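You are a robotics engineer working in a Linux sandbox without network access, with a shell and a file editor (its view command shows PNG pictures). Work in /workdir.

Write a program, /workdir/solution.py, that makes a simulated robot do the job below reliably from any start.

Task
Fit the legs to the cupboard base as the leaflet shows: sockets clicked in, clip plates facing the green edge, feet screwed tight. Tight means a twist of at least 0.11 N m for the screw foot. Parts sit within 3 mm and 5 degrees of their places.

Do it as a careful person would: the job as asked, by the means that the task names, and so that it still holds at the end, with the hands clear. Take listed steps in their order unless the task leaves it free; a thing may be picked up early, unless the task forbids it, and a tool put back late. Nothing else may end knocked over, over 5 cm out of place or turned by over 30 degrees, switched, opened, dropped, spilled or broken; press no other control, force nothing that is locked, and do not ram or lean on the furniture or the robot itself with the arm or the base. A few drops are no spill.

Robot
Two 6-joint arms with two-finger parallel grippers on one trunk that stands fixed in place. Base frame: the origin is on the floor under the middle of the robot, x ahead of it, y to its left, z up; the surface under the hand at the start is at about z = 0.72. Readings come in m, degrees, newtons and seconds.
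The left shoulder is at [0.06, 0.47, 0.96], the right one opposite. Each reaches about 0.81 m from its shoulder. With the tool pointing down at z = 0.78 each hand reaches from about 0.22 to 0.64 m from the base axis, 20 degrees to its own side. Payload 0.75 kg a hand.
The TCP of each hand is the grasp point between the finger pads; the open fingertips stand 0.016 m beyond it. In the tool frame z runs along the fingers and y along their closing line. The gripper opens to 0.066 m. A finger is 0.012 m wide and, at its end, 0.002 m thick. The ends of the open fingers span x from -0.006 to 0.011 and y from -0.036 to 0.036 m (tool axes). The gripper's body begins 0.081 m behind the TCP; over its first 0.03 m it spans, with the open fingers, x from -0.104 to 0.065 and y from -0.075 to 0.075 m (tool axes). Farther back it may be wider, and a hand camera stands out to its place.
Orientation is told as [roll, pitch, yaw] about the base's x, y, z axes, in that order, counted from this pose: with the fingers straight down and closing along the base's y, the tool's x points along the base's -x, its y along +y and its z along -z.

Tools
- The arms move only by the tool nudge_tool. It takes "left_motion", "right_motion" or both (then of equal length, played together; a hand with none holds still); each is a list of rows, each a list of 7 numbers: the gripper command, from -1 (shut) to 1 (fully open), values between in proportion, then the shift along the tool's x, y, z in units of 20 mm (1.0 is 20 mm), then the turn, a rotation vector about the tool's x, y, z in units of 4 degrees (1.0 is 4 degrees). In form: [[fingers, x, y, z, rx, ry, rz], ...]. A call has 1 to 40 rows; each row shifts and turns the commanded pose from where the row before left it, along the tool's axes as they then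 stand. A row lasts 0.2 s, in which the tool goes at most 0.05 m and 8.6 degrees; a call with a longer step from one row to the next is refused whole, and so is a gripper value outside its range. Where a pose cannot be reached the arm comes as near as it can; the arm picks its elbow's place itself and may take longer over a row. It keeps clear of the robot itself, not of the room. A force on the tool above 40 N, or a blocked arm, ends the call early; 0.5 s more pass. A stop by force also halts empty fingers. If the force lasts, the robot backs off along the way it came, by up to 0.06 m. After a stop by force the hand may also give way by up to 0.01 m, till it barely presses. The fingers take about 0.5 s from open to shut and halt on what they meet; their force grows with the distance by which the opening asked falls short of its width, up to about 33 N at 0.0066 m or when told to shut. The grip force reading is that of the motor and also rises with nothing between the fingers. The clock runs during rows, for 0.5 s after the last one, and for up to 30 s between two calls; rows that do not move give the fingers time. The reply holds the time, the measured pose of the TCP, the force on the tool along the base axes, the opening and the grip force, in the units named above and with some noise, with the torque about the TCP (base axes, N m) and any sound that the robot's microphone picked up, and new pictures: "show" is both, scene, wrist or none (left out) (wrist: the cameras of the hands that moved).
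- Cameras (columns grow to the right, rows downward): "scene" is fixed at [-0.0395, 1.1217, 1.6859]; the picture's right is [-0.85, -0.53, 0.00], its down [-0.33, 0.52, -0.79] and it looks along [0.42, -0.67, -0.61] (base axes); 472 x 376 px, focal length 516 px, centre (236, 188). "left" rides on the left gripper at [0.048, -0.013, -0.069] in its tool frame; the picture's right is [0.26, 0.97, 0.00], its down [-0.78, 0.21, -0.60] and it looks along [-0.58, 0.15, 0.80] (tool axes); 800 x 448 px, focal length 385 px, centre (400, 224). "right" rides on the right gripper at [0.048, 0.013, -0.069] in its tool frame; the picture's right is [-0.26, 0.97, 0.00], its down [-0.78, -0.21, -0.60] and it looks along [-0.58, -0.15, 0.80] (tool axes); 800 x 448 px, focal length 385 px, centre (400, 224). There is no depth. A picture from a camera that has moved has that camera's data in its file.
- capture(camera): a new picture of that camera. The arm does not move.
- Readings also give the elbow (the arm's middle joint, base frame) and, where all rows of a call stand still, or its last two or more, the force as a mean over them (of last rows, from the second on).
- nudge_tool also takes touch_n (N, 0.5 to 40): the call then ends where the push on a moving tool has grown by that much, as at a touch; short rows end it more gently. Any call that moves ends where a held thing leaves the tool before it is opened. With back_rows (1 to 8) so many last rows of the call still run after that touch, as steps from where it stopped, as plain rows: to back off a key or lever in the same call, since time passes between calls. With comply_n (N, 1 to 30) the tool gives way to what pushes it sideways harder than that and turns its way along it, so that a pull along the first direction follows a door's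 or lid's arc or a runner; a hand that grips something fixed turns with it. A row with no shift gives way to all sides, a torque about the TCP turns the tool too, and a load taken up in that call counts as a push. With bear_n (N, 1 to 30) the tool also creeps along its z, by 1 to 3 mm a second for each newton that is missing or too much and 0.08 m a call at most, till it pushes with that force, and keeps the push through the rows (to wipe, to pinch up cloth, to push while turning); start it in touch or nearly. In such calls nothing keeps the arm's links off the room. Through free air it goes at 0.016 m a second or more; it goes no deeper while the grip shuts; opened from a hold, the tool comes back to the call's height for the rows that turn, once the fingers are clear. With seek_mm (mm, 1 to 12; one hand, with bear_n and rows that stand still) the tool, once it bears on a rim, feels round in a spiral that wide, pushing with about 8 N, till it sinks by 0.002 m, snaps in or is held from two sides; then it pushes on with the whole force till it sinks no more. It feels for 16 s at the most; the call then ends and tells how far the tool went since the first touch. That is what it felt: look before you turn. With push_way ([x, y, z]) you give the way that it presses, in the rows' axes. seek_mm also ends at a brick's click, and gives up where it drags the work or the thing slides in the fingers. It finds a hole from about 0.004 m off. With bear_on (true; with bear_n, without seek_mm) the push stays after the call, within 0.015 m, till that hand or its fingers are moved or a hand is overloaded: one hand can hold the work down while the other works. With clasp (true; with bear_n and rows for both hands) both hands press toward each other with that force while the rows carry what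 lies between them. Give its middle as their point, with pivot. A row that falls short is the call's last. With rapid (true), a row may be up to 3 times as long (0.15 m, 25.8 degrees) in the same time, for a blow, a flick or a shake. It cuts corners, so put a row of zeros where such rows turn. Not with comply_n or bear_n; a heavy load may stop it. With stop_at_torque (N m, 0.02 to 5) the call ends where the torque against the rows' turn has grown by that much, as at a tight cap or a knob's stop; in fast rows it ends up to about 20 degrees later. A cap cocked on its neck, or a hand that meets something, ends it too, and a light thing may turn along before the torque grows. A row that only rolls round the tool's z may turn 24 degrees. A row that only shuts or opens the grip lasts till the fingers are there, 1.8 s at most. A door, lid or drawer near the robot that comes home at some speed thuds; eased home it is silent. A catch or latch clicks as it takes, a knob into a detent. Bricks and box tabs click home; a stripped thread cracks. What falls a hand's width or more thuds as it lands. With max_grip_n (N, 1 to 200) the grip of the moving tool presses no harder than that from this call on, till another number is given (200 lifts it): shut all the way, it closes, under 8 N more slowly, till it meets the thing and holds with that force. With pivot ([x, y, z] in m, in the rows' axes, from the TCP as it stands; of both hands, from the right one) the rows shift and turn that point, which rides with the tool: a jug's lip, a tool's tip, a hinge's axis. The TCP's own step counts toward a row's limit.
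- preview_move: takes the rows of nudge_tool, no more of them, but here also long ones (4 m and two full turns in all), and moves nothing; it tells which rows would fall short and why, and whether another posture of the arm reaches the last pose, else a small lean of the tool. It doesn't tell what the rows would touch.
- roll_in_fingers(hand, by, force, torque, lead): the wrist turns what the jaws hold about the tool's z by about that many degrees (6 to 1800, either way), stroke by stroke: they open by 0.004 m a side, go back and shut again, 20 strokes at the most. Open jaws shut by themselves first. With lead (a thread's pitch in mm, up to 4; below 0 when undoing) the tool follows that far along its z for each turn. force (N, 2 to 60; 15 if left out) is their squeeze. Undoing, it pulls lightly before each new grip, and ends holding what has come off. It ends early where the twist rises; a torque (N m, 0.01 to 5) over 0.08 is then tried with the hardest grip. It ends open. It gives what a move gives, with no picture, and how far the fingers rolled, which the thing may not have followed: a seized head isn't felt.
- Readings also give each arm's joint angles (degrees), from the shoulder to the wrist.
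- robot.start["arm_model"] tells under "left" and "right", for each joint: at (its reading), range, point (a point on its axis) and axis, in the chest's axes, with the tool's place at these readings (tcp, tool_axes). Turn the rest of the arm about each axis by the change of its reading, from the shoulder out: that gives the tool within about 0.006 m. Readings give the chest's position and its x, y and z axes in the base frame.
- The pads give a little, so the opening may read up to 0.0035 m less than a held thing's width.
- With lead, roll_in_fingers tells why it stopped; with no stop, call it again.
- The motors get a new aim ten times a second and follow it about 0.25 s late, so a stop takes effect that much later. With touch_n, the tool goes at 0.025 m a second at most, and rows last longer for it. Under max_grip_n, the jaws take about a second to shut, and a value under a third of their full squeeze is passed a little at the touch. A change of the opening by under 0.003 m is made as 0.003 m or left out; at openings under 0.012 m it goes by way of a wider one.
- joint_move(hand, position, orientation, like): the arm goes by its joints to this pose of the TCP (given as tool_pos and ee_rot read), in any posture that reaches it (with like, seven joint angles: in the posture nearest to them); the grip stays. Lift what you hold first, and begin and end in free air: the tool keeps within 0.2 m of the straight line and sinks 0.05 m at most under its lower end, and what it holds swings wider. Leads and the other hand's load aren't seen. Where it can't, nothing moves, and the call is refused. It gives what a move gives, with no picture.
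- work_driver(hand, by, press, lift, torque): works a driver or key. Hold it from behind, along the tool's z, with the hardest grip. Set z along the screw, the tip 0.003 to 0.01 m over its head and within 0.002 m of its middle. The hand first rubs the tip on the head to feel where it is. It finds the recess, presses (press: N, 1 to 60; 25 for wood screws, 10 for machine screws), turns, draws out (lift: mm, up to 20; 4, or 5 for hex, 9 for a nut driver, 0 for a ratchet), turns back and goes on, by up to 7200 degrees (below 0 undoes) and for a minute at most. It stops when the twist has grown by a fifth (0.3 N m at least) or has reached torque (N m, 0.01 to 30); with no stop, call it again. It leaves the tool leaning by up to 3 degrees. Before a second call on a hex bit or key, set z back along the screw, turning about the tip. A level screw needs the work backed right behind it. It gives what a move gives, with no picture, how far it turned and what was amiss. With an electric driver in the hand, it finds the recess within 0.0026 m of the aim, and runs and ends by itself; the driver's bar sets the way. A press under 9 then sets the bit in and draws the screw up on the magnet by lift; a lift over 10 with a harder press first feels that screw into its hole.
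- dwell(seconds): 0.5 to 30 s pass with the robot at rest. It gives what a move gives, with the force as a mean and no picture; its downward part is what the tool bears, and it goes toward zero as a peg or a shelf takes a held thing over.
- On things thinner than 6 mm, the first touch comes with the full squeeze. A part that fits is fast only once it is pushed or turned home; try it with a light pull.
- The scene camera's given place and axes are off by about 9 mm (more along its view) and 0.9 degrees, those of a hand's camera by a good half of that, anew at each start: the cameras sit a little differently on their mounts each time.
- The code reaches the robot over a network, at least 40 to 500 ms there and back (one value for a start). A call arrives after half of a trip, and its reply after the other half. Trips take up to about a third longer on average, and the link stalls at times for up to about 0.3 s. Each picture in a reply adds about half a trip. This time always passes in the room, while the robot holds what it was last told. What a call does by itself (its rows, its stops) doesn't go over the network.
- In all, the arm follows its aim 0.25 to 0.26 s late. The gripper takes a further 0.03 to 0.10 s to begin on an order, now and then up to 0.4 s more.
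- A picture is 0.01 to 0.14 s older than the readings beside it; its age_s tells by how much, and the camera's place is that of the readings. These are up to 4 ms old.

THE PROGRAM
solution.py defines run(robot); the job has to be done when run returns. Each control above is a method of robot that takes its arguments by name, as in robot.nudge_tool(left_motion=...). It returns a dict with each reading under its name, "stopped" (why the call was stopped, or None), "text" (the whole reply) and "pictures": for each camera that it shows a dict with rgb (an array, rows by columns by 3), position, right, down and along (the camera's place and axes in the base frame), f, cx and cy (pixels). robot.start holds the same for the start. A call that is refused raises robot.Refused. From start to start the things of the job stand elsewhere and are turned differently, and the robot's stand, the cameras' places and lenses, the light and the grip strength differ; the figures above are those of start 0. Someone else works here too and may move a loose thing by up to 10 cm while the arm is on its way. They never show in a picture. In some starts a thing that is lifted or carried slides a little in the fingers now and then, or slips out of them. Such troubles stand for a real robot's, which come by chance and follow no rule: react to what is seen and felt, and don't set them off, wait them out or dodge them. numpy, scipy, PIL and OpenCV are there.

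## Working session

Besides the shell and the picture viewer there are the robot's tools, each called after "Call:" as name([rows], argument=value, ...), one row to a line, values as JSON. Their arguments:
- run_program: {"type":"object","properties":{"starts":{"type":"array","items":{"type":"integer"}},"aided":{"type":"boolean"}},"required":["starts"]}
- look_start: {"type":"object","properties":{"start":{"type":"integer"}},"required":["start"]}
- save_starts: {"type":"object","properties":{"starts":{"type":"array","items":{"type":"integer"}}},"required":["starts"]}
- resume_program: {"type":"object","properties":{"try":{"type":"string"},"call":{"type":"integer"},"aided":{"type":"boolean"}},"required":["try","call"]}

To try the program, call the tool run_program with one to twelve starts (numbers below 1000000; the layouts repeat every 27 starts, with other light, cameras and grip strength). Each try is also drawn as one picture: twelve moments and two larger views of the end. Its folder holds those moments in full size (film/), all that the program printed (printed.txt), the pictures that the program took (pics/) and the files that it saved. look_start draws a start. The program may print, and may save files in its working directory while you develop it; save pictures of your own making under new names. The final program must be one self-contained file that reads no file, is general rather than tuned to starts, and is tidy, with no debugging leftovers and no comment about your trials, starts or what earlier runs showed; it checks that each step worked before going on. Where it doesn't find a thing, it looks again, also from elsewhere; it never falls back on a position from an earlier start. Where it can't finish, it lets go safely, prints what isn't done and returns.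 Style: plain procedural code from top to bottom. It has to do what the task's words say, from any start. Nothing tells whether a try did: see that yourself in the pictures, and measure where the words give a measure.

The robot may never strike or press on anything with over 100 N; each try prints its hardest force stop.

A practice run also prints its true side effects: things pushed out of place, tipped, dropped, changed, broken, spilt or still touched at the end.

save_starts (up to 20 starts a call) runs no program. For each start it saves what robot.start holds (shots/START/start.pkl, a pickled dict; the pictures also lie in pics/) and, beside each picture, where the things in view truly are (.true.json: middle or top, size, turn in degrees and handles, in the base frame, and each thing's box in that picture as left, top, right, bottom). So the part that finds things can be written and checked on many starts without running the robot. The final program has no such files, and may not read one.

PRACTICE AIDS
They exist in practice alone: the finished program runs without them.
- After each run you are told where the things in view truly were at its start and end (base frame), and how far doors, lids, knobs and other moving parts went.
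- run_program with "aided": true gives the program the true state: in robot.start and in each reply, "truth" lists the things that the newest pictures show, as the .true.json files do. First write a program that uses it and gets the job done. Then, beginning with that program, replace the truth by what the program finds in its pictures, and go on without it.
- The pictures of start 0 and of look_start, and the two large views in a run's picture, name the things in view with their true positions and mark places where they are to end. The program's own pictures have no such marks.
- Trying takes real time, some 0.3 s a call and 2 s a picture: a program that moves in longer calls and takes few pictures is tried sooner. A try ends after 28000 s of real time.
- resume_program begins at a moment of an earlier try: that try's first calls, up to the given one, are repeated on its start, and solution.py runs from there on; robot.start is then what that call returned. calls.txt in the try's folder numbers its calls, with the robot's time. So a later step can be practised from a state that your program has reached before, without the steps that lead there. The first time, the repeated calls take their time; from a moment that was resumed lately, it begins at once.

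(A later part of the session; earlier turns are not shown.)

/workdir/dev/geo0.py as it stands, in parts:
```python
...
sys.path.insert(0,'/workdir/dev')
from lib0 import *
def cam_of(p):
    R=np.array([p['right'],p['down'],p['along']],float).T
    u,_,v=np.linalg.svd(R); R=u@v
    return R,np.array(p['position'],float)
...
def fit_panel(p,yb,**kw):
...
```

```bash
cd /workdir; cat > dev/lib1.py <<'EOF'
import numpy as np, pickle, time
from scipy.spatial.transform import Rotation as Rot
R0 = np.diag([-1.0, 1.0, -1.0])
SH = {'left': np.array([0.06, 0.47, 0.96]), 'right': np.array([0.06, -0.47, 0.96])}
def rot_of(rpy):
    return Rot.from_euler('xyz', rpy, degrees=True).as_matrix() @ R0
def rpy_of(R):
    return Rot.from_matrix(R @ R0).as_euler('xyz', degrees=True)
def pose(r, h):
    return np.array(r[h+'_tool_pos']), rot_of(r[h+'_ee_rot'])
def Rz(a):
    c, s = np.cos(a), np.sin(a); return np.array([[c,-s,0],[s,c,0],[0,0,1.]])
def Ry(a):
    c, s = np.cos(a), np.sin(a); return np.array([[c,0,s],[0,1.,0],[-s,0,c]])
UP = np.array([0.05955, 0, 0.3]); L1 = np.linalg.norm(UP); A1 = np.arctan2(UP[0], UP[2]); L2 = 0.3; L3 = 0.1997
def fk(h, q):
    Ra = Rz(q[0]) @ Ry(q[1]); Rb = Ra @ Ry(q[2]); R = Rb @ Rz(q[3]) @ Ry(q[4]) @ Rz(q[5])
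    return SH[h] + Ra @ UP + Rb[:, 2]*L2 + R[:, 2]*L3, R
def ik(h, p, R):
    w = p - R[:, 2]*L3 - SH[h]; d = np.linalg.norm(w)
    c = (d*d - L1*L1 - L2*L2)/(2*L1*L2)
    if abs(c) > 1: return None
    e = np.arccos(c)
    q1 = np.arctan2(w[1], w[0]); q2 = np.arctan2(np.hypot(w[0], w[1]), w[2]) - np.arctan2(L2*np.sin(e), L1+L2*np.cos(e)) - A1; q3 = e + A1
    M = (Rz(q1) @ Ry(q2+q3)).T @ R
    return np.array([q1, q2, q3, np.arctan2(M[1,2], M[0,2]), np.arccos(np.clip(M[2,2],-1,1)), np.arctan2(M[2,1], -M[2,0])])
def qread(r, h):
    q = np.radians(np.array(r[h+'_joint angles'])[[0,1,3,4,5,6]])
    return q*np.array([-1,1,1,-1,1,-1]) if h == 'left' else q
def okq(q):
    if q is None: return False
    d = np.degrees(q)
    return d[2] > 20 and -90 < d[1] < 68 and 8 < d[4] < 120 and abs(d[3]) < 170 and abs(d[5]) < 170
def aim(az, tilt, roll=0):
    return Rz(np.radians(az)) @ Ry(np.radians(-tilt)) @ R0 @ Rz(np.radians(roll))
def az_to(h, p):
    return np.degrees(np.arctan2(p[1]-SH[h][1], p[0]-SH[h][0]))
def rows_of(poses, grip):
    rows = []
    for (p0, Ra), (p1, Rb) in zip(poses, poses[1:]):
        rows.append([float(grip), *(Ra.T @ (p1-p0)/0.02).tolist(), *(Rot.from_matrix(Ra.T @ Rb).as_rotvec(degrees=True)/4).tolist()])
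    return rows
def line(a, b, step=0.03, ang=7.0):
    rv = Rot.from_matrix(a[1].T @ b[1]).as_rotvec()
    n = int(max(1, np.ceil(np.linalg.norm(b[0]-a[0])/step), np.ceil(np.degrees(np.linalg.norm(rv))/ang)))
    return [(a[0]+(b[0]-a[0])*i/n, a[1] @ Rot.from_rotvec(rv*i/n).as_matrix()) for i in range(n+1)]
def jline(h, a, b, step=0.035, ang=7.0):
    qa, qb = ik(h, *a), ik(h, *b)
    for n in range(1, 200):
        ps = [a] + [fk(h, qa+(qb-qa)*i/n) for i in range(1, n)] + [b]
        if all(np.linalg.norm(x[0]-y[0]) <= step and np.trace(x[1].T @ y[1]) >= 1+2*np.cos(np.radians(ang)) for x, y in zip(ps, ps[1:])): return ps
class Arm:
    def __init__(s, robot):
        s.robot = robot; s.r = robot.start; s.log = []
        s.cmd = {h: pose(s.r, h) for h in SH}; s.g = {h: 1.0 for h in SH}
    def keep(s, tag=None):
        d = dict(s.r); d['cmd'] = {h: (s.cmd[h][0].copy(), s.cmd[h][1].copy()) for h in SH}; d['tag'] = tag
        s.log.append(d)
    def save(s):
        pickle.dump(s.log, open('log.pkl', 'wb'))
    def extra(s):
        return [l for l in s.r['text'].split('\n') if not l.startswith(('t:', 'left_', 'right_', 'chest', 'left joints', 'right joints'))]
    def cap(s, cam, tag=None):
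        r = s.robot.capture(camera=cam)
        s.r = r; s.keep(tag)
    def go(s, h, p, R, g=None, show='wrist', still=2, tag=None, step=0.035, joint=True, **kw):
        if g is not None: s.g[h] = g
        p = np.array(p, float)
        if not okq(ik(h, p, R)):
            print('skip', tag, p, None if ik(h,p,R) is None else np.degrees(ik(h, p, R)).round()); return
        rows = rows_of(jline(h, s.cmd[h], (p, R), step) if joint else line(s.cmd[h], (p, R), step), s.g[h]) + [[s.g[h],0,0,0,0,0,0]]*still
        t0 = time.time()
        while len(rows) > 40:
            s.robot.nudge_tool(**{h+'_motion': rows[:30]}); rows = rows[30:]
        s.r = s.robot.nudge_tool(**{h+'_motion': rows}, show=show, **kw)
        s.cmd[h] = (p, R)
        pm, Rm = pose(s.r, h)
        print(len(s.log), tag, h, p.round(3), 'e', ((pm-p)*1000).round(1), 'dq', np.degrees(ik(h, pm, Rm)-ik(h, p, R)).round(2), s.r['stopped'] or '', 'F', s.r[h+'_wrist_force'], 'w', s.r[h+'_grip_width'], 't', s.r['t'], 'real %.1f' % (time.time()-t0), s.extra())
        if s.r['stopped'] or 'out of reach' in s.r['text']: s.cmd[h] = (pm, Rm)
        s.keep(tag)
        return s.r
np.set_printoptions(suppress=True, linewidth=250)
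EOF
cat dev/lib1.py > solution.py; cat >> solution.py <<'EOF'
def run(robot):
    T0 = time.time()
    a = Arm(robot); a.keep()
    yb = [t for t in robot.start['truth'] if 'panel' in t['name']][0]['centre'][1]
    rng = np.random.default_rng(1)
    print(robot.preview_move(left_motion=[[1,0,0,0,0,0,0],[1,-20,0,0,0,0,0]]))
    park = {'left': ([0.25,0.45,1.0], aim(0,0)), 'right': ([0.25,-0.45,1.0], aim(0,0))}
    for h, o in (('left','right'),('right','left')):
        a.go(o, *park[o], show='none')
        n = 0
        while n < 14:
            tgt = np.array([0.54, yb, 0.756]) + np.r_[rng.uniform(-.03,.03,2), 0]
            R = aim(az_to(h, tgt) + rng.uniform(-50, 50), rng.uniform(-10, 40), rng.uniform(-25,25))
            p = tgt - R @ np.array([-0.4,0,0.92]) * rng.uniform(0.15, 0.28)
            if not okq(ik(h, p, R)) or p[2] < 0.89 or ik(h,p,R)[4] < 0.3: continue
            a.go(h, p, R, tag='panel'); n += 1
        p, R = np.array([0.50, yb+(0.06 if h == 'left' else -0.06), 0.88]), aim(az_to(h,[0.5,yb]), 20)
        a.go(h, p, R, tag='g', g=1)
        for g in (0.5, 0.0, -0.5, -1):
            a.go(h, p, R, tag='g', g=g, still=3)
        for d in ([0,0,2],[0,0,2],[0,0,2],[0,0,-2],[0,0,-2],[0,0,-2],[0,0,-2],[0,0,-2],[0,0,-2],[0,0,-2],[0,0,-2]):
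            p = p + np.array(d)/1000
            a.go(h, p, R, tag='small', g=1, still=1, show='none')
    a.save()
    print('real', time.time()-T0, T0)
EOF
```

```text
(no output)
```

Call:
run_program(starts=[5,7,0], aided=true)

```text
start 5: the program ran to its end; ended at 104 s after 47 calls; force stops 0; side effects: none; picture: runs/006_start5/film.png
truly, at the start (base frame, m): leg tube middle [0.349, -0.113, 0.762], turned -165.0 degrees; leg tube middle [0.473, 0.251, 0.78], turned 50.0 degrees; leg tube middle [0.468, 0.111, 0.78], turned 162.0 degrees; leg tube middle [0.417, 0.2, 0.78], turned -90.0 degrees; plinth clip middle [0.321, 0.011, 0.733], turned -24.0 degrees; plinth clip middle [0.383, -0.353, 0.751], turned 81.0 degrees; leg socket middle [0.65, 0.115, 0.761], turned -90.0 degrees; leg socket middle [0.65, 0.2, 0.761], turned -90.0 degrees; leg socket middle [0.565, 0.115, 0.761], turned -90.0 degrees; leg socket middle [0.565, 0.2, 0.761], turned -90.0 degrees; screw foot middle [0.65, -0.295, 0.763], turned -90.0 degrees; screw foot middle [0.65, -0.38, 0.763], turned -90.0 degrees; screw foot middle [0.565, -0.295, 0.763], turned -90.0 degrees; cupboard base panel middle [0.54, -0.09, 0.747], turned -90.0 degrees; leg kit board middle [0.54, -0.09, 0.742], turned -90.0 degrees
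truly, at the end (base frame, m): leg tube middle [0.349, -0.113, 0.762], turned -165.0 degrees; leg tube middle [0.473, 0.251, 0.78], turned 50.0 degrees; leg tube middle [0.468, 0.111, 0.78], turned 162.0 degrees; leg tube middle [0.417, 0.2, 0.78], turned -90.0 degrees; plinth clip middle [0.321, 0.011, 0.733], turned -24.0 degrees; plinth clip middle [0.383, -0.353, 0.751], turned 81.0 degrees; leg socket middle [0.65, 0.115, 0.761], turned -90.0 degrees; leg socket middle [0.65, 0.2, 0.761], turned -90.0 degrees; leg socket middle [0.565, 0.115, 0.761], turned -90.0 degrees; leg socket middle [0.565, 0.2, 0.761], turned -90.0 degrees; screw foot middle [0.65, -0.295, 0.763], turned -90.0 degrees; screw foot middle [0.65, -0.38, 0.763], turned -90.0 degrees; screw foot middle [0.565, -0.295, 0.763], turned -90.0 degrees; screw foot middle [0.565, -0.38, 0.763], turned -90.0 degrees; cupboard base panel middle [0.54, -0.09, 0.747], turned -90.0 degrees; leg kit board middle [0.54, -0.09, 0.742], turned -90.0 degrees
w 0.066 t 79.7 real 2.0 []
30 panel right [ 0.423 -0.156  0.965] e [ 0.8  1.5 -8. ] dq [-0.07  1.33 -0.59  0.4   0.35 -0.39]  F [5.2, 3.4, -0.6] w 0.066 t 81.7 real 1.9 []
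31 g right [ 0.5  -0.15  0.88] e [-3.7  2.   4.9] dq [ 0.29 -0.7   0.18  0.38  0.55  0.04]  F [-6.4, -4.7, 0.0] w 0.066 t 83.7 real 2.0 []
32 g right [ 0.5  -0.15  0.88] e [-2.4  2.2  5.2] dq [ 0.19 -0.55 -0.1   0.53  0.6  -0.06]  F [-5.8, -3.2, -0.1] w 0.0499 t 85.5 real 1.5 []
33 g right [ 0.5  -0.15  0.88] e [-2.2  2.5  5.4] dq [ 0.16 -0.5  -0.23  0.67  0.69 -0.18]  F [-4.3, -3.0, -0.1] w 0.0329 t 87.4 real 1.5 []
34 g right [ 0.5  -0.15  0.88] e [-1.7  1.7  5.6] dq [ 0.16 -0.54 -0.2   0.31  0.67 -0.03]  F [-2.8, -3.2, 0.6] w 0.017 t 89.2 real 1.7 []
35 g right [ 0.5  -0.15  0.88] e [-1.8  1.9  5.4] dq [ 0.19 -0.52 -0.2   0.3   0.65  0.01]  F [-1.3, -0.9, 0.9] w 0.0 t 91.2 real 1.9 []
36 small right [ 0.5   -0.15   0.882] e [-2.   2.1  3.3] dq [ 0.19 -0.36 -0.04  0.4   0.33  0.03]  F [-2.5, -1.3, 0.5] w 0.066 t 92.5 real 0.9 []
37 small right [ 0.5   -0.15   0.884] e [-2.7  1.7  0.8] dq [ 0.17 -0.15  0.05  0.51  0.35 -0.08]  F [-3.6, -2.0, 0.3] w 0.066 t 93.6 real 0.9 []
38 small right [ 0.5   -0.15   0.886] e [-3.1  1.  -1.5] dq [ 0.14  0.04  0.12  0.48  0.38 -0.09]  F [-4.3, -2.4, -1.5] w 0.066 t 94.7 real 0.8 []
39 small right [ 0.5   -0.15   0.884] e [-2.9  1.2  0.7] dq [ 0.14 -0.13 -0.02  0.49  0.59 -0.08]  F [-3.5, -2.4, -0.2] w 0.066 t 95.9 real 0.8 []
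40 small right [ 0.5   -0.15   0.882] e [-2.1  1.5  3.1] dq [ 0.11 -0.27 -0.23  0.52  0.75 -0.13]  F [-4.0, -2.3, 0.3] w 0.066 t 97.0 real 0.8 []
41 small right [ 0.5  -0.15  0.88] e [-1.2  2.2  5.5] dq [ 0.14 -0.46 -0.31  0.43  0.6  -0.03]  F [-1.4, -0.4, 1.5] w 0.066 t 98.1 real 0.8 []
42 small right [ 0.5   -0.15   0.878] e [-0.5  2.1  6. ] dq [ 0.08 -0.41 -0.49  0.45  0.74 -0.09]  F [-1.6, -0.1, 2.0] w 0.066 t 99.3 real 1.0 []
43 small right [ 0.5   -0.15   0.876] e [-0.2  2.2  7.9] dq [ 0.07 -0.56 -0.61  0.46  0.91 -0.11]  F [1.4, 1.6, 3.0] w 0.066 t 100.4 real 0.8 []
44 small right [ 0.5   -0.15   0.874] e [0.6 2.5 7.5] dq [ 0.04 -0.43 -0.72  0.49  0.79 -0.16]  F [0.7, 2.0, 2.5] w 0.066 t 101.5 real 0.8 []
45 small right [ 0.5   -0.15   0.872] e [0.6 2.4 7.5] dq [ 0.03 -0.45 -0.69  0.5   0.78 -0.18]  F [0.3, 0.3, 2.1] w 0.066 t 102.6 real 0.8 []
46 small right [ 0.5  -0.15  0.87] e [0.7 2.6 7.6] dq [ 0.04 -0.43 -0.75  0.5   0.82 -0.16]  F [0.0, 0.2, 2.4] w 0.066 t 103.7 real 0.7 []
real 90.48791003227234 1798577890.9533255

start 7: the program ran to its end; ended at 119 s after 63 calls; force stops 0; side effects: none; picture: runs/006_start7/film.png
truly, at the start (base frame, m): leg tube middle [0.353, 0.222, 0.762], turned -161.0 degrees; leg tube middle [0.472, 0.378, 0.78], turned 111.0 degrees; leg tube middle [0.351, -0.003, 0.762], turned 158.0 degrees; leg tube middle [0.355, 0.304, 0.762], turned 8.0 degrees; plinth clip middle [0.454, -0.195, 0.751], turned -90.0 degrees; plinth clip middle [0.384, -0.207, 0.751], turned 119.0 degrees; leg socket middle [0.65, 0.215, 0.761], turned -90.0 degrees; leg socket middle [0.65, 0.3, 0.761], turned -90.0 degrees; leg socket middle [0.565, 0.215, 0.761], turned -90.0 degrees; leg socket middle [0.565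, 0.3, 0.761], turned -90.0 degrees; screw foot middle [0.65, -0.195, 0.763], turned -90.0 degrees; screw foot middle [0.65, -0.28, 0.763], turned -90.0 degrees; screw foot middle [0.565, -0.195, 0.763], turned -90.0 degrees; screw foot middle [0.565, -0.28, 0.763], turned -90.0 degrees; cupboard base panel middle [0.54, 0.01, 0.747], turned -90.0 degrees; leg kit board middle [0.54, 0.01, 0.742], turned -90.0 degrees
truly, at the end (base frame, m): leg tube middle [0.353, 0.222, 0.762], turned -161.0 degrees; leg tube middle [0.472, 0.378, 0.78], turned 111.0 degrees; leg tube middle [0.351, -0.003, 0.762], turned 158.0 degrees; plinth clip middle [0.454, -0.195, 0.751], turned -90.0 degrees; plinth clip middle [0.384, -0.207, 0.751], turned 119.0 degrees; leg socket middle [0.65, 0.215, 0.761], turned -90.0 degrees; leg socket middle [0.65, 0.3, 0.761], turned -90.0 degrees; leg socket middle [0.565, 0.215, 0.761], turned -90.0 degrees; leg socket middle [0.565, 0.3, 0.761], turned -90.0 degrees; screw foot middle [0.65, -0.195, 0.763], turned -90.0 degrees; screw foot middle [0.65, -0.28, 0.763], turned -90.0 degrees; screw foot middle [0.565, -0.28, 0.763], turned -90.0 degrees; cupboard base panel middle [0.54, 0.01, 0.747], turned -90.0 degrees; leg kit board middle [0.54, 0.01, 0.742], turned -90.0 degrees
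l 2.6 []
46 panel right [ 0.423 -0.105  0.926] e [ -1.5  -3.8 -14.3] dq [-0.35  1.03  0.97  0.53 -0.58 -0.49]  F [1.8, 0.2, -4.1] w 0.066 t 98.4 real 2.5 []
47 g right [ 0.5  -0.05  0.88] e [-2.1  0.4  5. ] dq [ 0.09 -0.72  0.39  0.26  0.14  0.13]  F [-3.8, -1.3, 0.7] w 0.066 t 100.3 real 1.9 []
48 g right [ 0.5  -0.05  0.88] e [-1.9  0.5  4.7] dq [ 0.05 -0.57  0.16  0.38  0.34  0.03]  F [-7.8, -6.3, -0.4] w 0.0499 t 102.0 real 1.7 []
49 g right [ 0.5  -0.05  0.88] e [-1.2  1.2  4.7] dq [ 0.09 -0.63  0.36  0.25 -0.21  0.23]  F [1.3, 1.2, 2.2] w 0.0329 t 103.8 real 1.6 []
50 g right [ 0.5  -0.05  0.88] e [-1.   0.9  4.3] dq [ 0.06 -0.62  0.42  0.26 -0.28  0.18]  F [1.5, 1.5, 1.8] w 0.017 t 105.5 real 1.9 []
51 g right [ 0.5  -0.05  0.88] e [-1.1  0.7  4.1] dq [ 0.05 -0.59  0.37  0.26 -0.17  0.18]  F [-3.1, -3.2, 1.7] w 0.0 t 107.2 real 1.7 []
52 small right [ 0.5   -0.05   0.882] e [-2.2 -0.1  1.5] dq [ 0.04 -0.47  0.57  0.34 -0.08  0.12]  F [-6.5, -5.3, -1.1] w 0.0657 t 108.4 real 0.9 []
53 small right [ 0.5   -0.05   0.884] e [-2.2 -0.4  0.6] dq [ 0.02 -0.32  0.44  0.33  0.11  0.11]  F [-7.4, -6.0, -1.0] w 0.0657 t 109.4 real 0.8 []
54 small right [ 0.5   -0.05   0.886] e [-1.7 -0.1  0.4] dq [ 0.01 -0.18  0.2   0.33  0.2   0.1 ]  F [-4.0, -3.5, -0.6] w 0.0657 t 110.5 real 0.8 []
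55 small right [ 0.5   -0.05   0.884] e [-1.6 -0.1  2.5] dq [-0.   -0.35  0.13  0.34  0.34  0.09]  F [-2.7, -1.4, 0.8] w 0.0657 t 111.5 real 0.7 []
56 small right [ 0.5   -0.05   0.882] e [-1.2  0.3  4.6] dq [-0.   -0.4  -0.16  0.35  0.59  0.1 ]  F [-1.0, -0.3, 1.9] w 0.0657 t 112.6 real 0.8 []
57 small right [ 0.5  -0.05  0.88] e [-0.7  0.6  6.7] dq [ 0.02 -0.54 -0.28  0.23  0.63  0.18]  F [-3.1, -3.2, 0.5] w 0.0657 t 113.7 real 0.8 []
58 small right [ 0.5   -0.05   0.878] e [0.3 1.6 8.8] dq [ 0.01 -0.6  -0.47  0.27  0.49  0.16]  F [0.6, 2.0, 2.1] w 0.0657 t 114.8 real 0.7 []
59 small right [ 0.5   -0.05   0.876] e [-0.2  1.3  7.2] dq [ 0.03 -0.59 -0.21  0.26  0.31  0.17]  F [1.0, 1.1, 1.5] w 0.0657 t 115.9 real 0.8 []
60 small right [ 0.5   -0.05   0.874] e [0.1 1.5 8.8] dq [ 0.02 -0.67 -0.34  0.27  0.43  0.16]  F [1.4, 0.7, 2.8] w 0.0657 t 117.0 real 0.8 []
61 small right [ 0.5   -0.05   0.872] e [0.3 1.8 8.8] dq [ 0.03 -0.6  -0.48  0.27  0.5   0.18]  F [0.9, 1.3, 2.3] w 0.0657 t 118.0 real 0.7 []
62 small right [ 0.5  -0.05  0.87] e [0.7 1.7 8.8] dq [-0.01 -0.55 -0.57  0.28  0.54  0.13]  F [1.0, 1.7, 3.3] w 0.0657 t 119.1 real 0.7 []
real 104.46418452262878 1798577890.9711537

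start 0: the program ran to its end; ended at 101 s after 47 calls; force stops 0; side effects: none; picture: runs/006_start0/film.png
truly, at the start (base frame, m): leg tube middle [0.335, 0.397, 0.762], turned 73.0 degrees; leg tube middle [0.485, 0.4, 0.78], turned -90.0 degrees; leg tube middle [0.447, 0.341, 0.78], turned 127.0 degrees; leg tube middle [0.417, 0.4, 0.78], turned -90.0 degrees; plinth clip middle [0.429, -0.075, 0.751], turned 152.0 degrees; plinth clip middle [0.4, -0.152, 0.751], turned 111.0 degrees; leg socket middle [0.65, 0.315, 0.761], turned -90.0 degrees; leg socket middle [0.65, 0.4, 0.761], turned -90.0 degrees; leg socket middle [0.565, 0.315, 0.761], turned -90.0 degrees; leg socket middle [0.565, 0.4, 0.761], turned -90.0 degrees; screw foot middle [0.65, -0.095, 0.763], turned -90.0 degrees; screw foot middle [0.65, -0.18, 0.763], turned -90.0 degrees; screw foot middle [0.565, -0.095, 0.763], turned -90.0 degrees; screw foot middle [0.565, -0.18, 0.763], turned -90.0 degrees; cupboard base panel middle [0.54, 0.11, 0.747], turned -90.0 degrees; leg kit board middle [0.54, 0.11, 0.742], turned -90.0 degrees
truly, at the end (base frame, m): leg tube middle [0.335, 0.397, 0.762], turned 73.0 degrees; leg tube middle [0.485, 0.4, 0.78], turned -90.0 degrees; leg tube middle [0.447, 0.341, 0.78], turned 127.0 degrees; leg tube middle [0.417, 0.4, 0.78], turned -90.0 degrees; plinth clip middle [0.429, -0.075, 0.751], turned 152.0 degrees; leg socket middle [0.65, 0.315, 0.761], turned -90.0 degrees; leg socket middle [0.65, 0.4, 0.761], turned -90.0 degrees; leg socket middle [0.565, 0.315, 0.761], turned -90.0 degrees; leg socket middle [0.565, 0.4, 0.761], turned -90.0 degrees; screw foot middle [0.65, -0.095, 0.763], turned -90.0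 degrees; screw foot middle [0.65, -0.18, 0.763], turned -90.0 degrees; screw foot middle [0.565, -0.095, 0.763], turned -90.0 degrees; screw foot middle [0.565, -0.18, 0.763], turned -90.0 degrees; cupboard base panel middle [0.54, 0.11, 0.747], turned -90.0 degrees; leg kit board middle [0.54, 0.11, 0.742], turned -90.0 degrees
l right [ 0.526 -0.058  0.925] e [-2.2  1.8  3.9] dq [ 0.15 -0.62  0.55  0.37 -0.25 -0.14]  F [-7.2, -6.5, -0.6] w 0.0659 t 72.0 real 2.8 []
35 panel right [0.432 0.004 0.949] e [-0.8 -0.6 -0.8] dq [-0.08 -1.02  2.15  0.3  -1.29 -0.06]  F [-9.4, -11.0, -3.9] w 0.0659 t 74.2 real 1.7 []
36 panel right [ 0.414 -0.014  0.897] e [ -2.8   1.2 -15.5] dq [ 0.22  1.81 -0.52  0.31  0.43  0.04]  F [7.5, 9.1, -0.7] w 0.0659 t 76.1 real 2.0 []
37 panel right [ 0.477 -0.087  0.962] e [-1.8 -0.3 -5.1] dq [ 0.01  0.24  0.48  0.24 -0.07 -0.15]  F [-6.6, -4.4, -3.4] w 0.0659 t 78.2 real 2.1 []
38 panel right [0.347 0.024 0.966] e [-0.4  0.3  4.5] dq [-0.06 -0.6   0.23  0.33 -0.28 -0.2 ]  F [-4.1, -9.0, -2.0] w 0.0659 t 81.4 real 2.5 []
39 panel right [0.396 0.063 0.891] e [-0.4  1.5  5.3] dq [-0.02 -0.25 -0.51  0.39  0.2  -0.24]  F [-7.7, -15.5, -1.9] w 0.0659 t 83.1 real 1.6 []
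40 panel right [ 0.455 -0.008  0.933] e [ -0.8   1.5 -18. ] dq [ 0.08  2.17 -0.86  0.2   0.29 -0.16]  F [10.3, 12.3, 1.5] w 0.0659 t 85.5 real 2.0 []
41 panel right [ 0.544 -0.101  0.891] e [ -3.7   2.  -19.9] dq [ 0.13  2.18 -0.36  0.78  0.28 -0.15]  F [10.9, 7.3, -1.7] w 0.0659 t 88.0 real 2.2 []
42 panel right [ 0.433 -0.015  0.926] e [ -1.4  -2.2 -23.1] dq [-0.1   2.01  0.45  0.23 -0.25 -0.18]  F [-0.9, -0.3, -3.9] w 0.0659 t 90.8 real 2.3 []
43 panel right [ 0.496 -0.096  0.898] e [ -3.1   2.3 -14.4] dq [ 0.16  1.9  -0.75  0.51  0.85 -0.13]  F [9.5, 6.1, -1.3] w 0.0659 t 92.8 real 1.8 []
44 panel right [ 0.408 -0.02   0.925] e [ -1.5  -1.3 -19. ] dq [-0.17  1.97 -0.17  0.76  0.36 -0.72]  F [-0.5, -0.9, -3.4] w 0.0659 t 94.7 real 1.8 []
45 panel right [ 0.465 -0.044  0.984] e [-1.1  1.6  5.6] dq [ 0.09  0.24 -1.48  0.28  1.01  0.03]  F [-11.4, -10.3, -5.4] w 0.0659 t 96.7 real 1.9 []
46 panel right [0.341 0.012 0.894] e [  0.3  -1.1 -13. ] dq [-0.05  1.58 -0.52  0.36  0.53 -0.34]  F [3.4, 7.9, -2.5] w 0.0659 t 100.5 real 3.1 []
skip g [0.5  0.05 0.88] None
skip g [0.5  0.05 0.88] None
skip g [0.5  0.05 0.88] None
skip g [0.5  0.05 0.88] None
skip g [0.5  0.05 0.88] None
skip small [0.5   0.05  0.882] None
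skip small [0.5   0.05  0.884] None
skip small [0.5   0.05  0.886] None
skip small [0.5   0.05  0.884] None
skip small [0.5   0.05  0.882] None
skip small [0.5  0.05 0.88] None
skip small [0.5   0.05  0.878] None
skip small [0.5   0.05  0.876] None
skip small [0.5   0.05  0.874] None
skip small [0.5   0.05  0.872] None
skip small [0.5  0.05 0.87] None
real 86.37034678459167 1798577890.9454374
```

```bash
cd /workdir; ls runs; tail -qn1 runs/*/printed.txt | cut -c1-200
```

```text
002_start1
004_start0
005_start1
006_start0
006_start5
006_start7
dict_keys(['stopped', 'text', 't', 'left_tool_pos', 'left_ee_rot', 'left_wrist_force', 'left_mean force', 'left_moment', 'left_grip_width', 'left_grip_force', 'left_joint angles', 'left_elbow', 'right
32 clip right [ 0.4602 -0.3186  0.8018] err mm [ -1.7  36.4 -42.8] deg [  3.2   3.8 -35.6] stopped in row 4 (right hand): the force on the tool passed its limit at 41 N (the readings are from after th
real 86.37034678459167 1798577890.9454374
real 90.48791003227234 1798577890.9533255
real 104.46418452262878 1798577890.9711537
```

```bash
cd /workdir; head -c 900 runs/006_start5/printed.txt; echo; sed -i 's/from lib0 import \*/from lib1 import */' dev/geo0.py; cat > dev/t3.py <<'EOF'
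from geo0 import *
out={}
for s,yb in ((5,-0.09),(7,0.01),(0,0.11)):
  L=pickle.load(open(f'/workdir/runs/006_start{s}/log.pkl','rb'))
  for H in ('left','right'):
    dR=np.eye(3);dt=np.zeros(3);D=[]
    for i,l in enumerate(L):
        if l['tag'] not in('panel','g') or H not in l['pictures']: continue
        p=dict(l['pictures'][H]); Rc,tc=cam_of(p)
        best=None
        for dR_ in ([dR] if D else [Rot.from_rotvec([a,b,0],degrees=True).as_matrix() for a in(-4,0,4) for b in (-4,0,4)]):
            R2=Rc@dR_; p['right'],p['down'],p['along']=R2.T; p['position']=tc+Rc@dt
            o=fit_panel(p,yb); sc=(abs(o[3])<0.6).sum()
            if best is None or sc>best[0]: best=(sc,o)
        R,t,x,r,ok,m,n,K=best[1]
        if best[0]<130: print('  few',i,best[0]); continue
        dR=Rc.T@R;dt=Rc.T@(t-tc)
        pm,Rm=pose(l,H)
        e=Rot.from_matrix(R@Rc.T).as_rotvec()
        D.append(dict(R=R,t=t,Rc=Rc,tc=tc,pm=pm,Rm=Rm,cmd=l['cmd'][H],F=l[H+'_wrist_force'],tag=l['tag']))
        if s==5: print(i,H,best[0],np.median(abs(r)).round(2),'in tool',np.degrees(Rm.T@e).round(2),(Rm.T@(t-tc)*1000).round(1),np.degrees(ik(H,pm,Rm)).round(),np.degrees(ik(H,pm,Rm)-ik(H,*l['cmd'][H])).round(1))
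    out[s,H]=D
pickle.dump(out,open('cal.pkl','wb'))
EOF
cd dev; python3 t3.py
```

```text
{'stopped': None, 'text': 'left hand would fall short: row 2 (row 2: the arm is stretched; short by 0.258 m and 0.0 degrees; no clear posture reaches the last pose from here)', 'left hand would fall short': 'row 2 (row 2: the arm is stretched; short by 0.258 m and 0.0 degrees; no clear posture reaches the last pose from here)', 'truth': [{'name': 'leg tube', 'centre': [0.349, -0.113, 0.762], 'size': [0.032, 0.032, 0.085], 'yaw': -165.0, 'tilt': 0, 'foot_top_z': [0.72, 0.805]}, {'name': 'leg tube', 'centre': [0.473, 0.251, 0.78], 'size': [0.032, 0.032, 0.085], 'yaw': 50.0, 'tilt': 0, 'foot_top_z': [0.738, 0.823]}, {'name': 'leg tube', 'centre': [0.468, 0.111, 0.78], 'size': [0.032, 0.032, 0.085], 'yaw': 162.0, 'tilt': 0, 'foot_top_z': [0.738, 0.823]}, {'name': 'leg tube', 'centre': [0.417, 0.2, 0.78], 'size': [0.032, 0.032, 0.085], 'yaw': -90.0, 'tilt': 0, 'foot_top_z': [0.738, 0.823]}, {
2 left 143 0.07 in tool [ 5.39 -0.81 -4.38] [-2.1  9.3 -3.3] [-46.  46.  45.  -5.  77.   5.] [-0.2 -0.9  0.8  0.1  0.1 -0.3]
  few 3 98
  few 4 78
  few 5 112
6 left 187 0.09 in tool [ 2.33 -2.15 -7.26] [-5.7  9.6 -5.6] [-39.  30.  86. -25.  39.  27.] [-0.2  1.3 -0.4  0.3  0.3 -0.6]
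7 left 162 0.11 in tool [ 1.04 -3.52 -6.79] [-3.1  8.5 -5.3] [-33.  26.  90. -32.  46.  58.] [-0.1  1.6 -0.1 -0.4 -0.3  0.2]
  few 8 40
9 left 192 0.11 in tool [ 2.55  0.15 -7.63] [-3.   9.4 -1.6] [-52.  22.  99.   6.  32.  -9.] [-0.3  1.1  0.2  0.1  0.1 -0.3]
10 left 267 0.12 in tool [ 3.83  3.51 -4.95] [-6.   9.4 -2.4] [-63.  35.  58.   9.  71. -48.] [ 0.  -0.4 -0.1  0.1  0.3  0.3]
  few 11 65
  few 12 46
13 left 182 0.08 in tool [ 5.16  0.76 -5.01] [-2.9  9.4 -2.2] [-53.  42.  54.   2.  71. -13.] [-0.   2.4 -1.1  0.1  0.4  0.1]
  few 14 79
15 left 154 0.16 in tool [ 5.03 -0.44 -5.1 ] [-1.8  8.6 -0.9] [-51.  44.  54.   0.  69.  -1.] [-0.1  2.2 -0.4  0.2  0.4 -0.2]
17 right 190 0.12 in tool [ 0.48  2.32 -3.92] [-2.   0.8  7.3] [ 15.  13. 111.  38.  43. -56.] [ 0.  -0.3  0.2  0.7  0.4 -0. ]
18 right 206 0.1 in tool [ 2.18  0.32 -4.07] [-3.3 -0.9  6.8] [ 42.   7. 112.  -4.  40.   5.] [-0.2  1.2 -0.4  0.8  0.1 -0.7]
19 right 219 0.1 in tool [ 2.26  2.07 -2.9 ] [-4.7 -1.9  5. ] [ 31.  10.  92.   3.  66. -32.] [-0.3 -0.7  0.8  0.7 -0.4 -0.6]
  few 20 52
21 right 175 0.11 in tool [ 2.71 -2.47 -1.41] [-0.1  0.9  8. ] [47. 35. 48. -2. 92. 55.] [ 0.2 -1.2  1.5 -0.1 -0.9  0.2]
22 right 181 0.09 in tool [ 2.47  2.48 -1.61] [-5.9 -0.1  3.9] [ 32.  37.  53.   1.  88. -35.] [ 0.  -0.8  0.3  0.4 -0.2 -0.1]
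23 right 166 0.11 in tool [ 2.04  2.81 -1.61] [-6.1 -0.5  3.2] [ 34.  48.  45.  -1.  88. -45.] [-0.1 -0.3 -0.   0.5  0.3  0.2]
24 right 191 0.11 in tool [ 1.88  0.32 -4.3 ] [-3.9  0.3  5.9] [ 41.  13. 110.  -9.  33.   8.] [-0.1  1.5 -0.9  0.6  0.4 -0.5]
25 right 171 0.09 in tool [ 3.29  1.53 -1.54] [-4.7  0.9  4.9] [ 37.  38.  54.  -0.  90. -17.] [ 0.1 -0.2  0.1  0.1 -0.2  0.1]
26 right 240 0.1 in tool [ 1.13 -2.4  -3.71] [-0.2  0.6  6.3] [ 61.  18.  98. -23.  48.  80.] [-0.1  1.4 -0.3  0.3  0.1 -0.3]
  few 27 73
28 right 249 0.12 in tool [ 2.9  -0.7  -3.42] [-3.6 -0.6  6.2] [ 48.   5. 106.  -9.  55.  26.] [-0.4  1.  -0.1  0.6 -0.  -0.7]
29 right 181 0.1 in tool [ 3.06  1.57 -2.46] [-4.4  0.   5.3] [ 34.  25.  76.   3.  73. -17.] [-0.  -0.8  0.4  0.3  0.2 -0.3]
30 right 186 0.14 in tool [ 3.16 -0.05 -3.1 ] [-3.2 -0.1  6. ] [42. 18. 87. -3. 62. 13.] [-0.1  1.3 -0.6  0.4  0.4 -0.4]
31 right 170 0.12 in tool [ 2.34  0.92 -3.78] [-2.8  1.3  6.4] [36. 29. 84.  3. 47. -7.] [ 0.3 -0.7  0.2  0.4  0.5  0. ]
32 right 159 0.1 in tool [ 2.31  0.91 -3.76] [-2.7  1.1  6.4] [36. 30. 84.  3. 47. -7.] [ 0.2 -0.6 -0.1  0.5  0.6 -0.1]
33 right 156 0.12 in tool [ 2.3   0.92 -3.75] [-2.7  1.   6.5] [36. 30. 84.  3. 47. -7.] [ 0.2 -0.5 -0.2  0.7  0.7 -0.2]
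  few 34 125
  few 35 114
  few 14 115
  few 19 114
  few 20 95
  few 40 67
  few 41 24
  few 17 125
  few 18 103
  few 19 100
  few 20 86
```

```bash
cd /workdir; cat > dev/t4.py <<'EOF'
from geo0 import *
C=pickle.load(open('cal.pkl','rb'))
def grav(h,q):
    Ra=Rz(q[0])@Ry(q[1]);Rb=Ra@Ry(q[2]);Rc=Rb@Rz(q[3]);Rd=Rc@Ry(q[4])
    el=Ra@UP;wr=el+Rb[:,2]*L2
    pts=[(0.8,el*.6,1),(0.75,el+Rb[:,2]*.17,3),(0.85,wr+Rd[:,2]*.095,5)]
    ax=[None,Ra[:,1],Ra[:,1],Rb[:,2],Rc[:,1]];org=[None,np.zeros(3),el,el,wr]
    t=np.zeros(6)
    for j in range(1,5):
        for m,p,k in pts:
            if k>=j: t[j]+=np.cross(p-org[j],[0,0,-9.81*m])@ax[j]
    return t
for key,D in C.items():
  h=key[1]
  for d in D: d['q']=ik(h,d['pm'],d['Rm']); d['g']=grav(h,d['q']); d['Rtc']=d['Rm'].T@d['Rc']; d['ptc']=d['Rm'].T@(d['tc']-d['pm'])
  for name in ('off','off+sag','off+sag+base','rot'):
    def res(x):
        o=[]
        for d in D:
            q=d['q']+x[:6]
            if 'sag' in name: q=q+d['g']*np.r_[0,x[12:16],0]
            p,R=fk(h,q)
            if 'base' in name: p=p+x[16:19]
            if name=='rot':
                R=fk(h,d['q']+x[:6]+d['g']*np.r_[0,x[12:16],0])[1]; p=fk(h,d['q']+x[19:25])[0]
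            Rc=R@Rot.from_rotvec(x[6:9]).as_matrix()@d['Rtc']; tc=p+R@(d['ptc']+x[9:12])
            o.append(np.r_[Rot.from_matrix(Rc@d['R'].T).as_rotvec()/0.002,(tc-d['t'])/0.0005])
        return np.r_[np.concatenate(o),x[:6]/0.1,x[6:9]/0.01,x[9:12]/0.005,x[12:16]/0.02,x[16:19]/0.01,x[19:25]/0.1]
    s=least_squares(res,np.zeros(25),loss='soft_l1');x=s.x
    r=s.fun[:-25].reshape(-1,6)
    print(key,len(D),name,'rms deg',(np.sqrt((r[:,:3]**2).mean(0))*0.002*57.3).round(2),'mm',(np.sqrt((r[:,3:]**2).mean(0))*.5).round(2),'off',np.degrees(x[:6]).round(1),'cam',np.degrees(x[6:9]).round(1),(x[9:12]*1e3).round(1),'sag',np.degrees(x[12:16]).round(2),(x[16:19]*1e3).round(1),np.degrees(x[19:]).round(1) if name=='rot' else '')
EOF
cd dev; python3 t4.py
```

```text
(5, 'left') 7 off rms deg [0.03 0.08 0.02] mm [0.37 0.42 0.97] off [ 1.9 -0.9  1.  -5.5 -0.6 -1.3] cam [ 0.4  0.3 -0.1] [-2.2  6.3  2.4] sag [0. 0. 0. 0.] [0. 0. 0.] 
(5, 'left') 7 off+sag rms deg [0.06 0.1  0.03] mm [0.3  0.37 0.6 ] off [ 1.9 -1.4 -0.4 -5.4 -0.8 -1.3] cam [ 0.5  0.3 -0.1] [-2.   6.   2.5] sag [ 0.05  0.36 -0.18  0.42] [0. 0. 0.] 
(5, 'left') 7 off+sag+base rms deg [0.03 0.07 0.02] mm [0.3  0.18 0.47] off [ 1.7 -0.2 -0.  -5.5 -0.7 -1.5] cam [ 0.4  0.3 -0. ] [-4.5  4.9  2.4] sag [-0.01  0.08 -0.19  0.13] [-1.4  5.5  1.1] 
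(5, 'left') 7 rot rms deg [0.02 0.08 0.02] mm [0.19 0.35 0.64] off [ 1.5  0.7  0.7 -5.5 -0.7 -1.6] cam [ 0.3  0.3 -0. ] [-3.7  5.5 -4. ] sag [ 0.01 -0.39 -0.02  0.07] [-0. -0. -0.] [ 2.   0.4 -0.3 -5.8  0.6  0. ]
(5, 'right') 15 off rms deg [0.05 0.08 0.03] mm [0.4  0.31 0.69] off [ 1.2  0.7 -0.7 -3.4  0.8 -0.3] cam [ 0.3 -0.2  0. ] [-3.3 -1.   3.9] sag [0. 0. 0. 0.] [0. 0. 0.] 
(5, 'right') 15 off+sag rms deg [0.05 0.1  0.03] mm [0.41 0.3  0.42] off [ 1.2  1.1 -1.  -3.4  0.8 -0.3] cam [ 0.3 -0.2  0. ] [-3.3 -1.   3.5] sag [-0.05  0.09 -0.2  -0.1 ] [0. 0. 0.] 
(5, 'right') 15 off+sag+base rms deg [0.04 0.04 0.03] mm [0.2  0.24 0.36] off [ 1.   0.4 -1.1 -3.4  0.8 -0.5] cam [ 0.3 -0.2  0. ] [-2.5 -1.8  3.6] sag [-0.02  0.22 -0.02 -0.03] [ 0.2  3.6 -1. ] 
(5, 'right') 15 rot rms deg [0.03 0.03 0.03] mm [0.34 0.28 0.48] off [ 0.7 -0.1 -0.1 -3.4  0.7 -0.8] cam [ 0.2 -0.2  0. ] [-2.9 -1.1  5.3] sag [ 0.01  0.05 -0.   -0.12] [ 0. -0. -0.] [ 1.1  0.3 -0.4 -2.9  0.4  0. ]
(7, 'left') 16 off rms deg [0.06 0.07 0.06] mm [0.34 0.46 0.44] off [-0.8  0.1  0.   1.9 -0.3 -1.6] cam [-0.8 -0.4  0. ] [-6.4 -0.9 -5.1] sag [0. 0. 0. 0.] [0. 0. 0.] 
(7, 'left') 16 off+sag rms deg [0.04 0.09 0.05] mm [0.32 0.43 0.34] off [-0.8  0.3  0.3  1.9 -0.4 -1.6] cam [-0.9 -0.4  0. ] [-6.1 -0.8 -5.1] sag [-0.02 -0.1  -0.48  0.31] [0. 0. 0.] 
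(7, 'left') 16 off+sag+base rms deg [0.04 0.05 0.05] mm [0.2  0.4  0.35] off [-0.5 -0.1  0.4  1.9 -0.4 -1.4] cam [-0.8 -0.4  0. ] [-5.5  0.3 -4.4] sag [ 0.   -0.03 -0.27  0.29] [-1.3 -3.6  0.3] 
(7, 'left') 16 rot rms deg [0.04 0.03 0.05] mm [0.3  0.46 0.23] off [-0.3 -0.2 -0.2  2.  -0.4 -1.2] cam [-0.7 -0.5  0. ] [-5.9 -0.9 -3.9] sag [-0.01  0.2  -0.04 -0.01] [0. 0. 0.] [-0.6 -0.1  0.2  1.5 -0.5  0. ]
(7, 'right') 17 off rms deg [0.05 0.06 0.04] mm [0.24 0.34 0.32] off [ 1.5  0.1  0.2 -3.8 -0.8 -4.3] cam [ 0.  -0.1 -0. ] [-4.1  1.8  6.3] sag [0. 0. 0. 0.] [0. 0. 0.] 
(7, 'right') 17 off+sag rms deg [0.05 0.06 0.03] mm [0.22 0.32 0.24] off [ 1.5 -0.2 -0.3 -3.8 -0.8 -4.2] cam [ 0.  -0.2 -0. ] [-4.3  1.8  6.6] sag [ 0.02  0.14  0.3  -0.02] [0. 0. 0.] 
(7, 'right') 17 off+sag+base rms deg [0.03 0.04 0.03] mm [0.17 0.24 0.21] off [ 1.2  0.  -0.2 -3.8 -0.7 -4.5] cam [-0.1 -0.1 -0. ] [-4.7  1.   6.1] sag [0.02 0.05 0.12 0.01] [-3.3  1.6 -0.6] 
(7, 'right') 17 rot rms deg [0.03 0.03 0.03] mm [0.24 0.26 0.19] off [ 1.1  0.1  0.1 -3.8 -0.8 -4.7] cam [-0.1 -0.1 -0.1] [-4.6  1.8  5. ] sag [ 0.02 -0.05  0.1   0.14] [-0.  0.  0.] [ 1.5  0.3 -0.1 -3.6 -0.5  0. ]
(0, 'left') 15 off rms deg [0.03 0.02 0.02] mm [0.18 0.21 0.14] off [ 0.6 -0.2  0.3 -1.6 -0.1 -2.4] cam [0.6 0.3 0. ] [-2.6 -3.5 -3.7] sag [0. 0. 0. 0.] [0. 0. 0.] 
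(0, 'left') 15 off+sag rms deg [0.02 0.02 0.02] mm [0.16 0.22 0.14] off [ 0.6 -0.1  0.1 -1.6 -0.1 -2.4] cam [0.6 0.4 0. ] [-2.6 -3.5 -3.8] sag [-0.    0.06 -0.12 -0.07] [0. 0. 0.] 
(0, 'left') 15 off+sag+base rms deg [0.02 0.02 0.02] mm [0.11 0.13 0.14] off [ 0.5 -0.   0.1 -1.6 -0.2 -2.5] cam [0.6 0.3 0. ] [-2.3 -4.  -3.4] sag [-0.01  0.07  0.02 -0.08] [1.2 1.3 1. ] 
(0, 'left') 15 rot rms deg [0.02 0.02 0.02] mm [0.14 0.17 0.14] off [ 0.5  0.1  0.1 -1.6 -0.2 -2.5] cam [0.6 0.3 0. ] [-2.5 -3.7 -3.7] sag [ 0.   -0.03 -0.01 -0.09] [-0.  0. -0.] [ 0.7 -0.1  0.2 -1.7 -0.1  0. ]
(0, 'right') 14 off rms deg [0.03 0.04 0.02] mm [0.24 0.27 0.43] off [-0.6 -0.2  0.5  1.9 -0.8 -1.5] cam [-0.   0.6  0. ] [ 0.8 -2.5  5.4] sag [0. 0. 0. 0.] [0. 0. 0.] 
(0, 'right') 14 off+sag rms deg [0.04 0.04 0.01] mm [0.23 0.25 0.42] off [-0.6 -0.1 -0.2  1.9 -0.8 -1.5] cam [-0.   0.6  0. ] [ 0.8 -2.5  5.2] sag [-0.01  0.18 -0.06 -0.08] [0. 0. 0.] 
(0, 'right') 14 off+sag+base rms deg [0.04 0.04 0.01] mm [0.21 0.21 0.39] off [-0.5  0.3 -0.4  1.9 -0.8 -1.4] cam [-0.   0.6  0. ] [ 0.3 -2.4  5.2] sag [-0.03  0.15 -0.09 -0.07] [-0.3 -1.4  0.7] 
(0, 'right') 14 rot rms deg [0.02 0.03 0.02] mm [0.22 0.29 0.29] off [-0.6  0.7  0.7  1.9 -0.8 -1.5] cam [-0.1  0.6  0. ] [ 0.8 -2.3  5. ] sag [ 0.02 -0.35  0.07 -0.12] [ 0. -0. -0.] [-0.7 -0.1  0.3  2.2 -0.6  0. ]
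```

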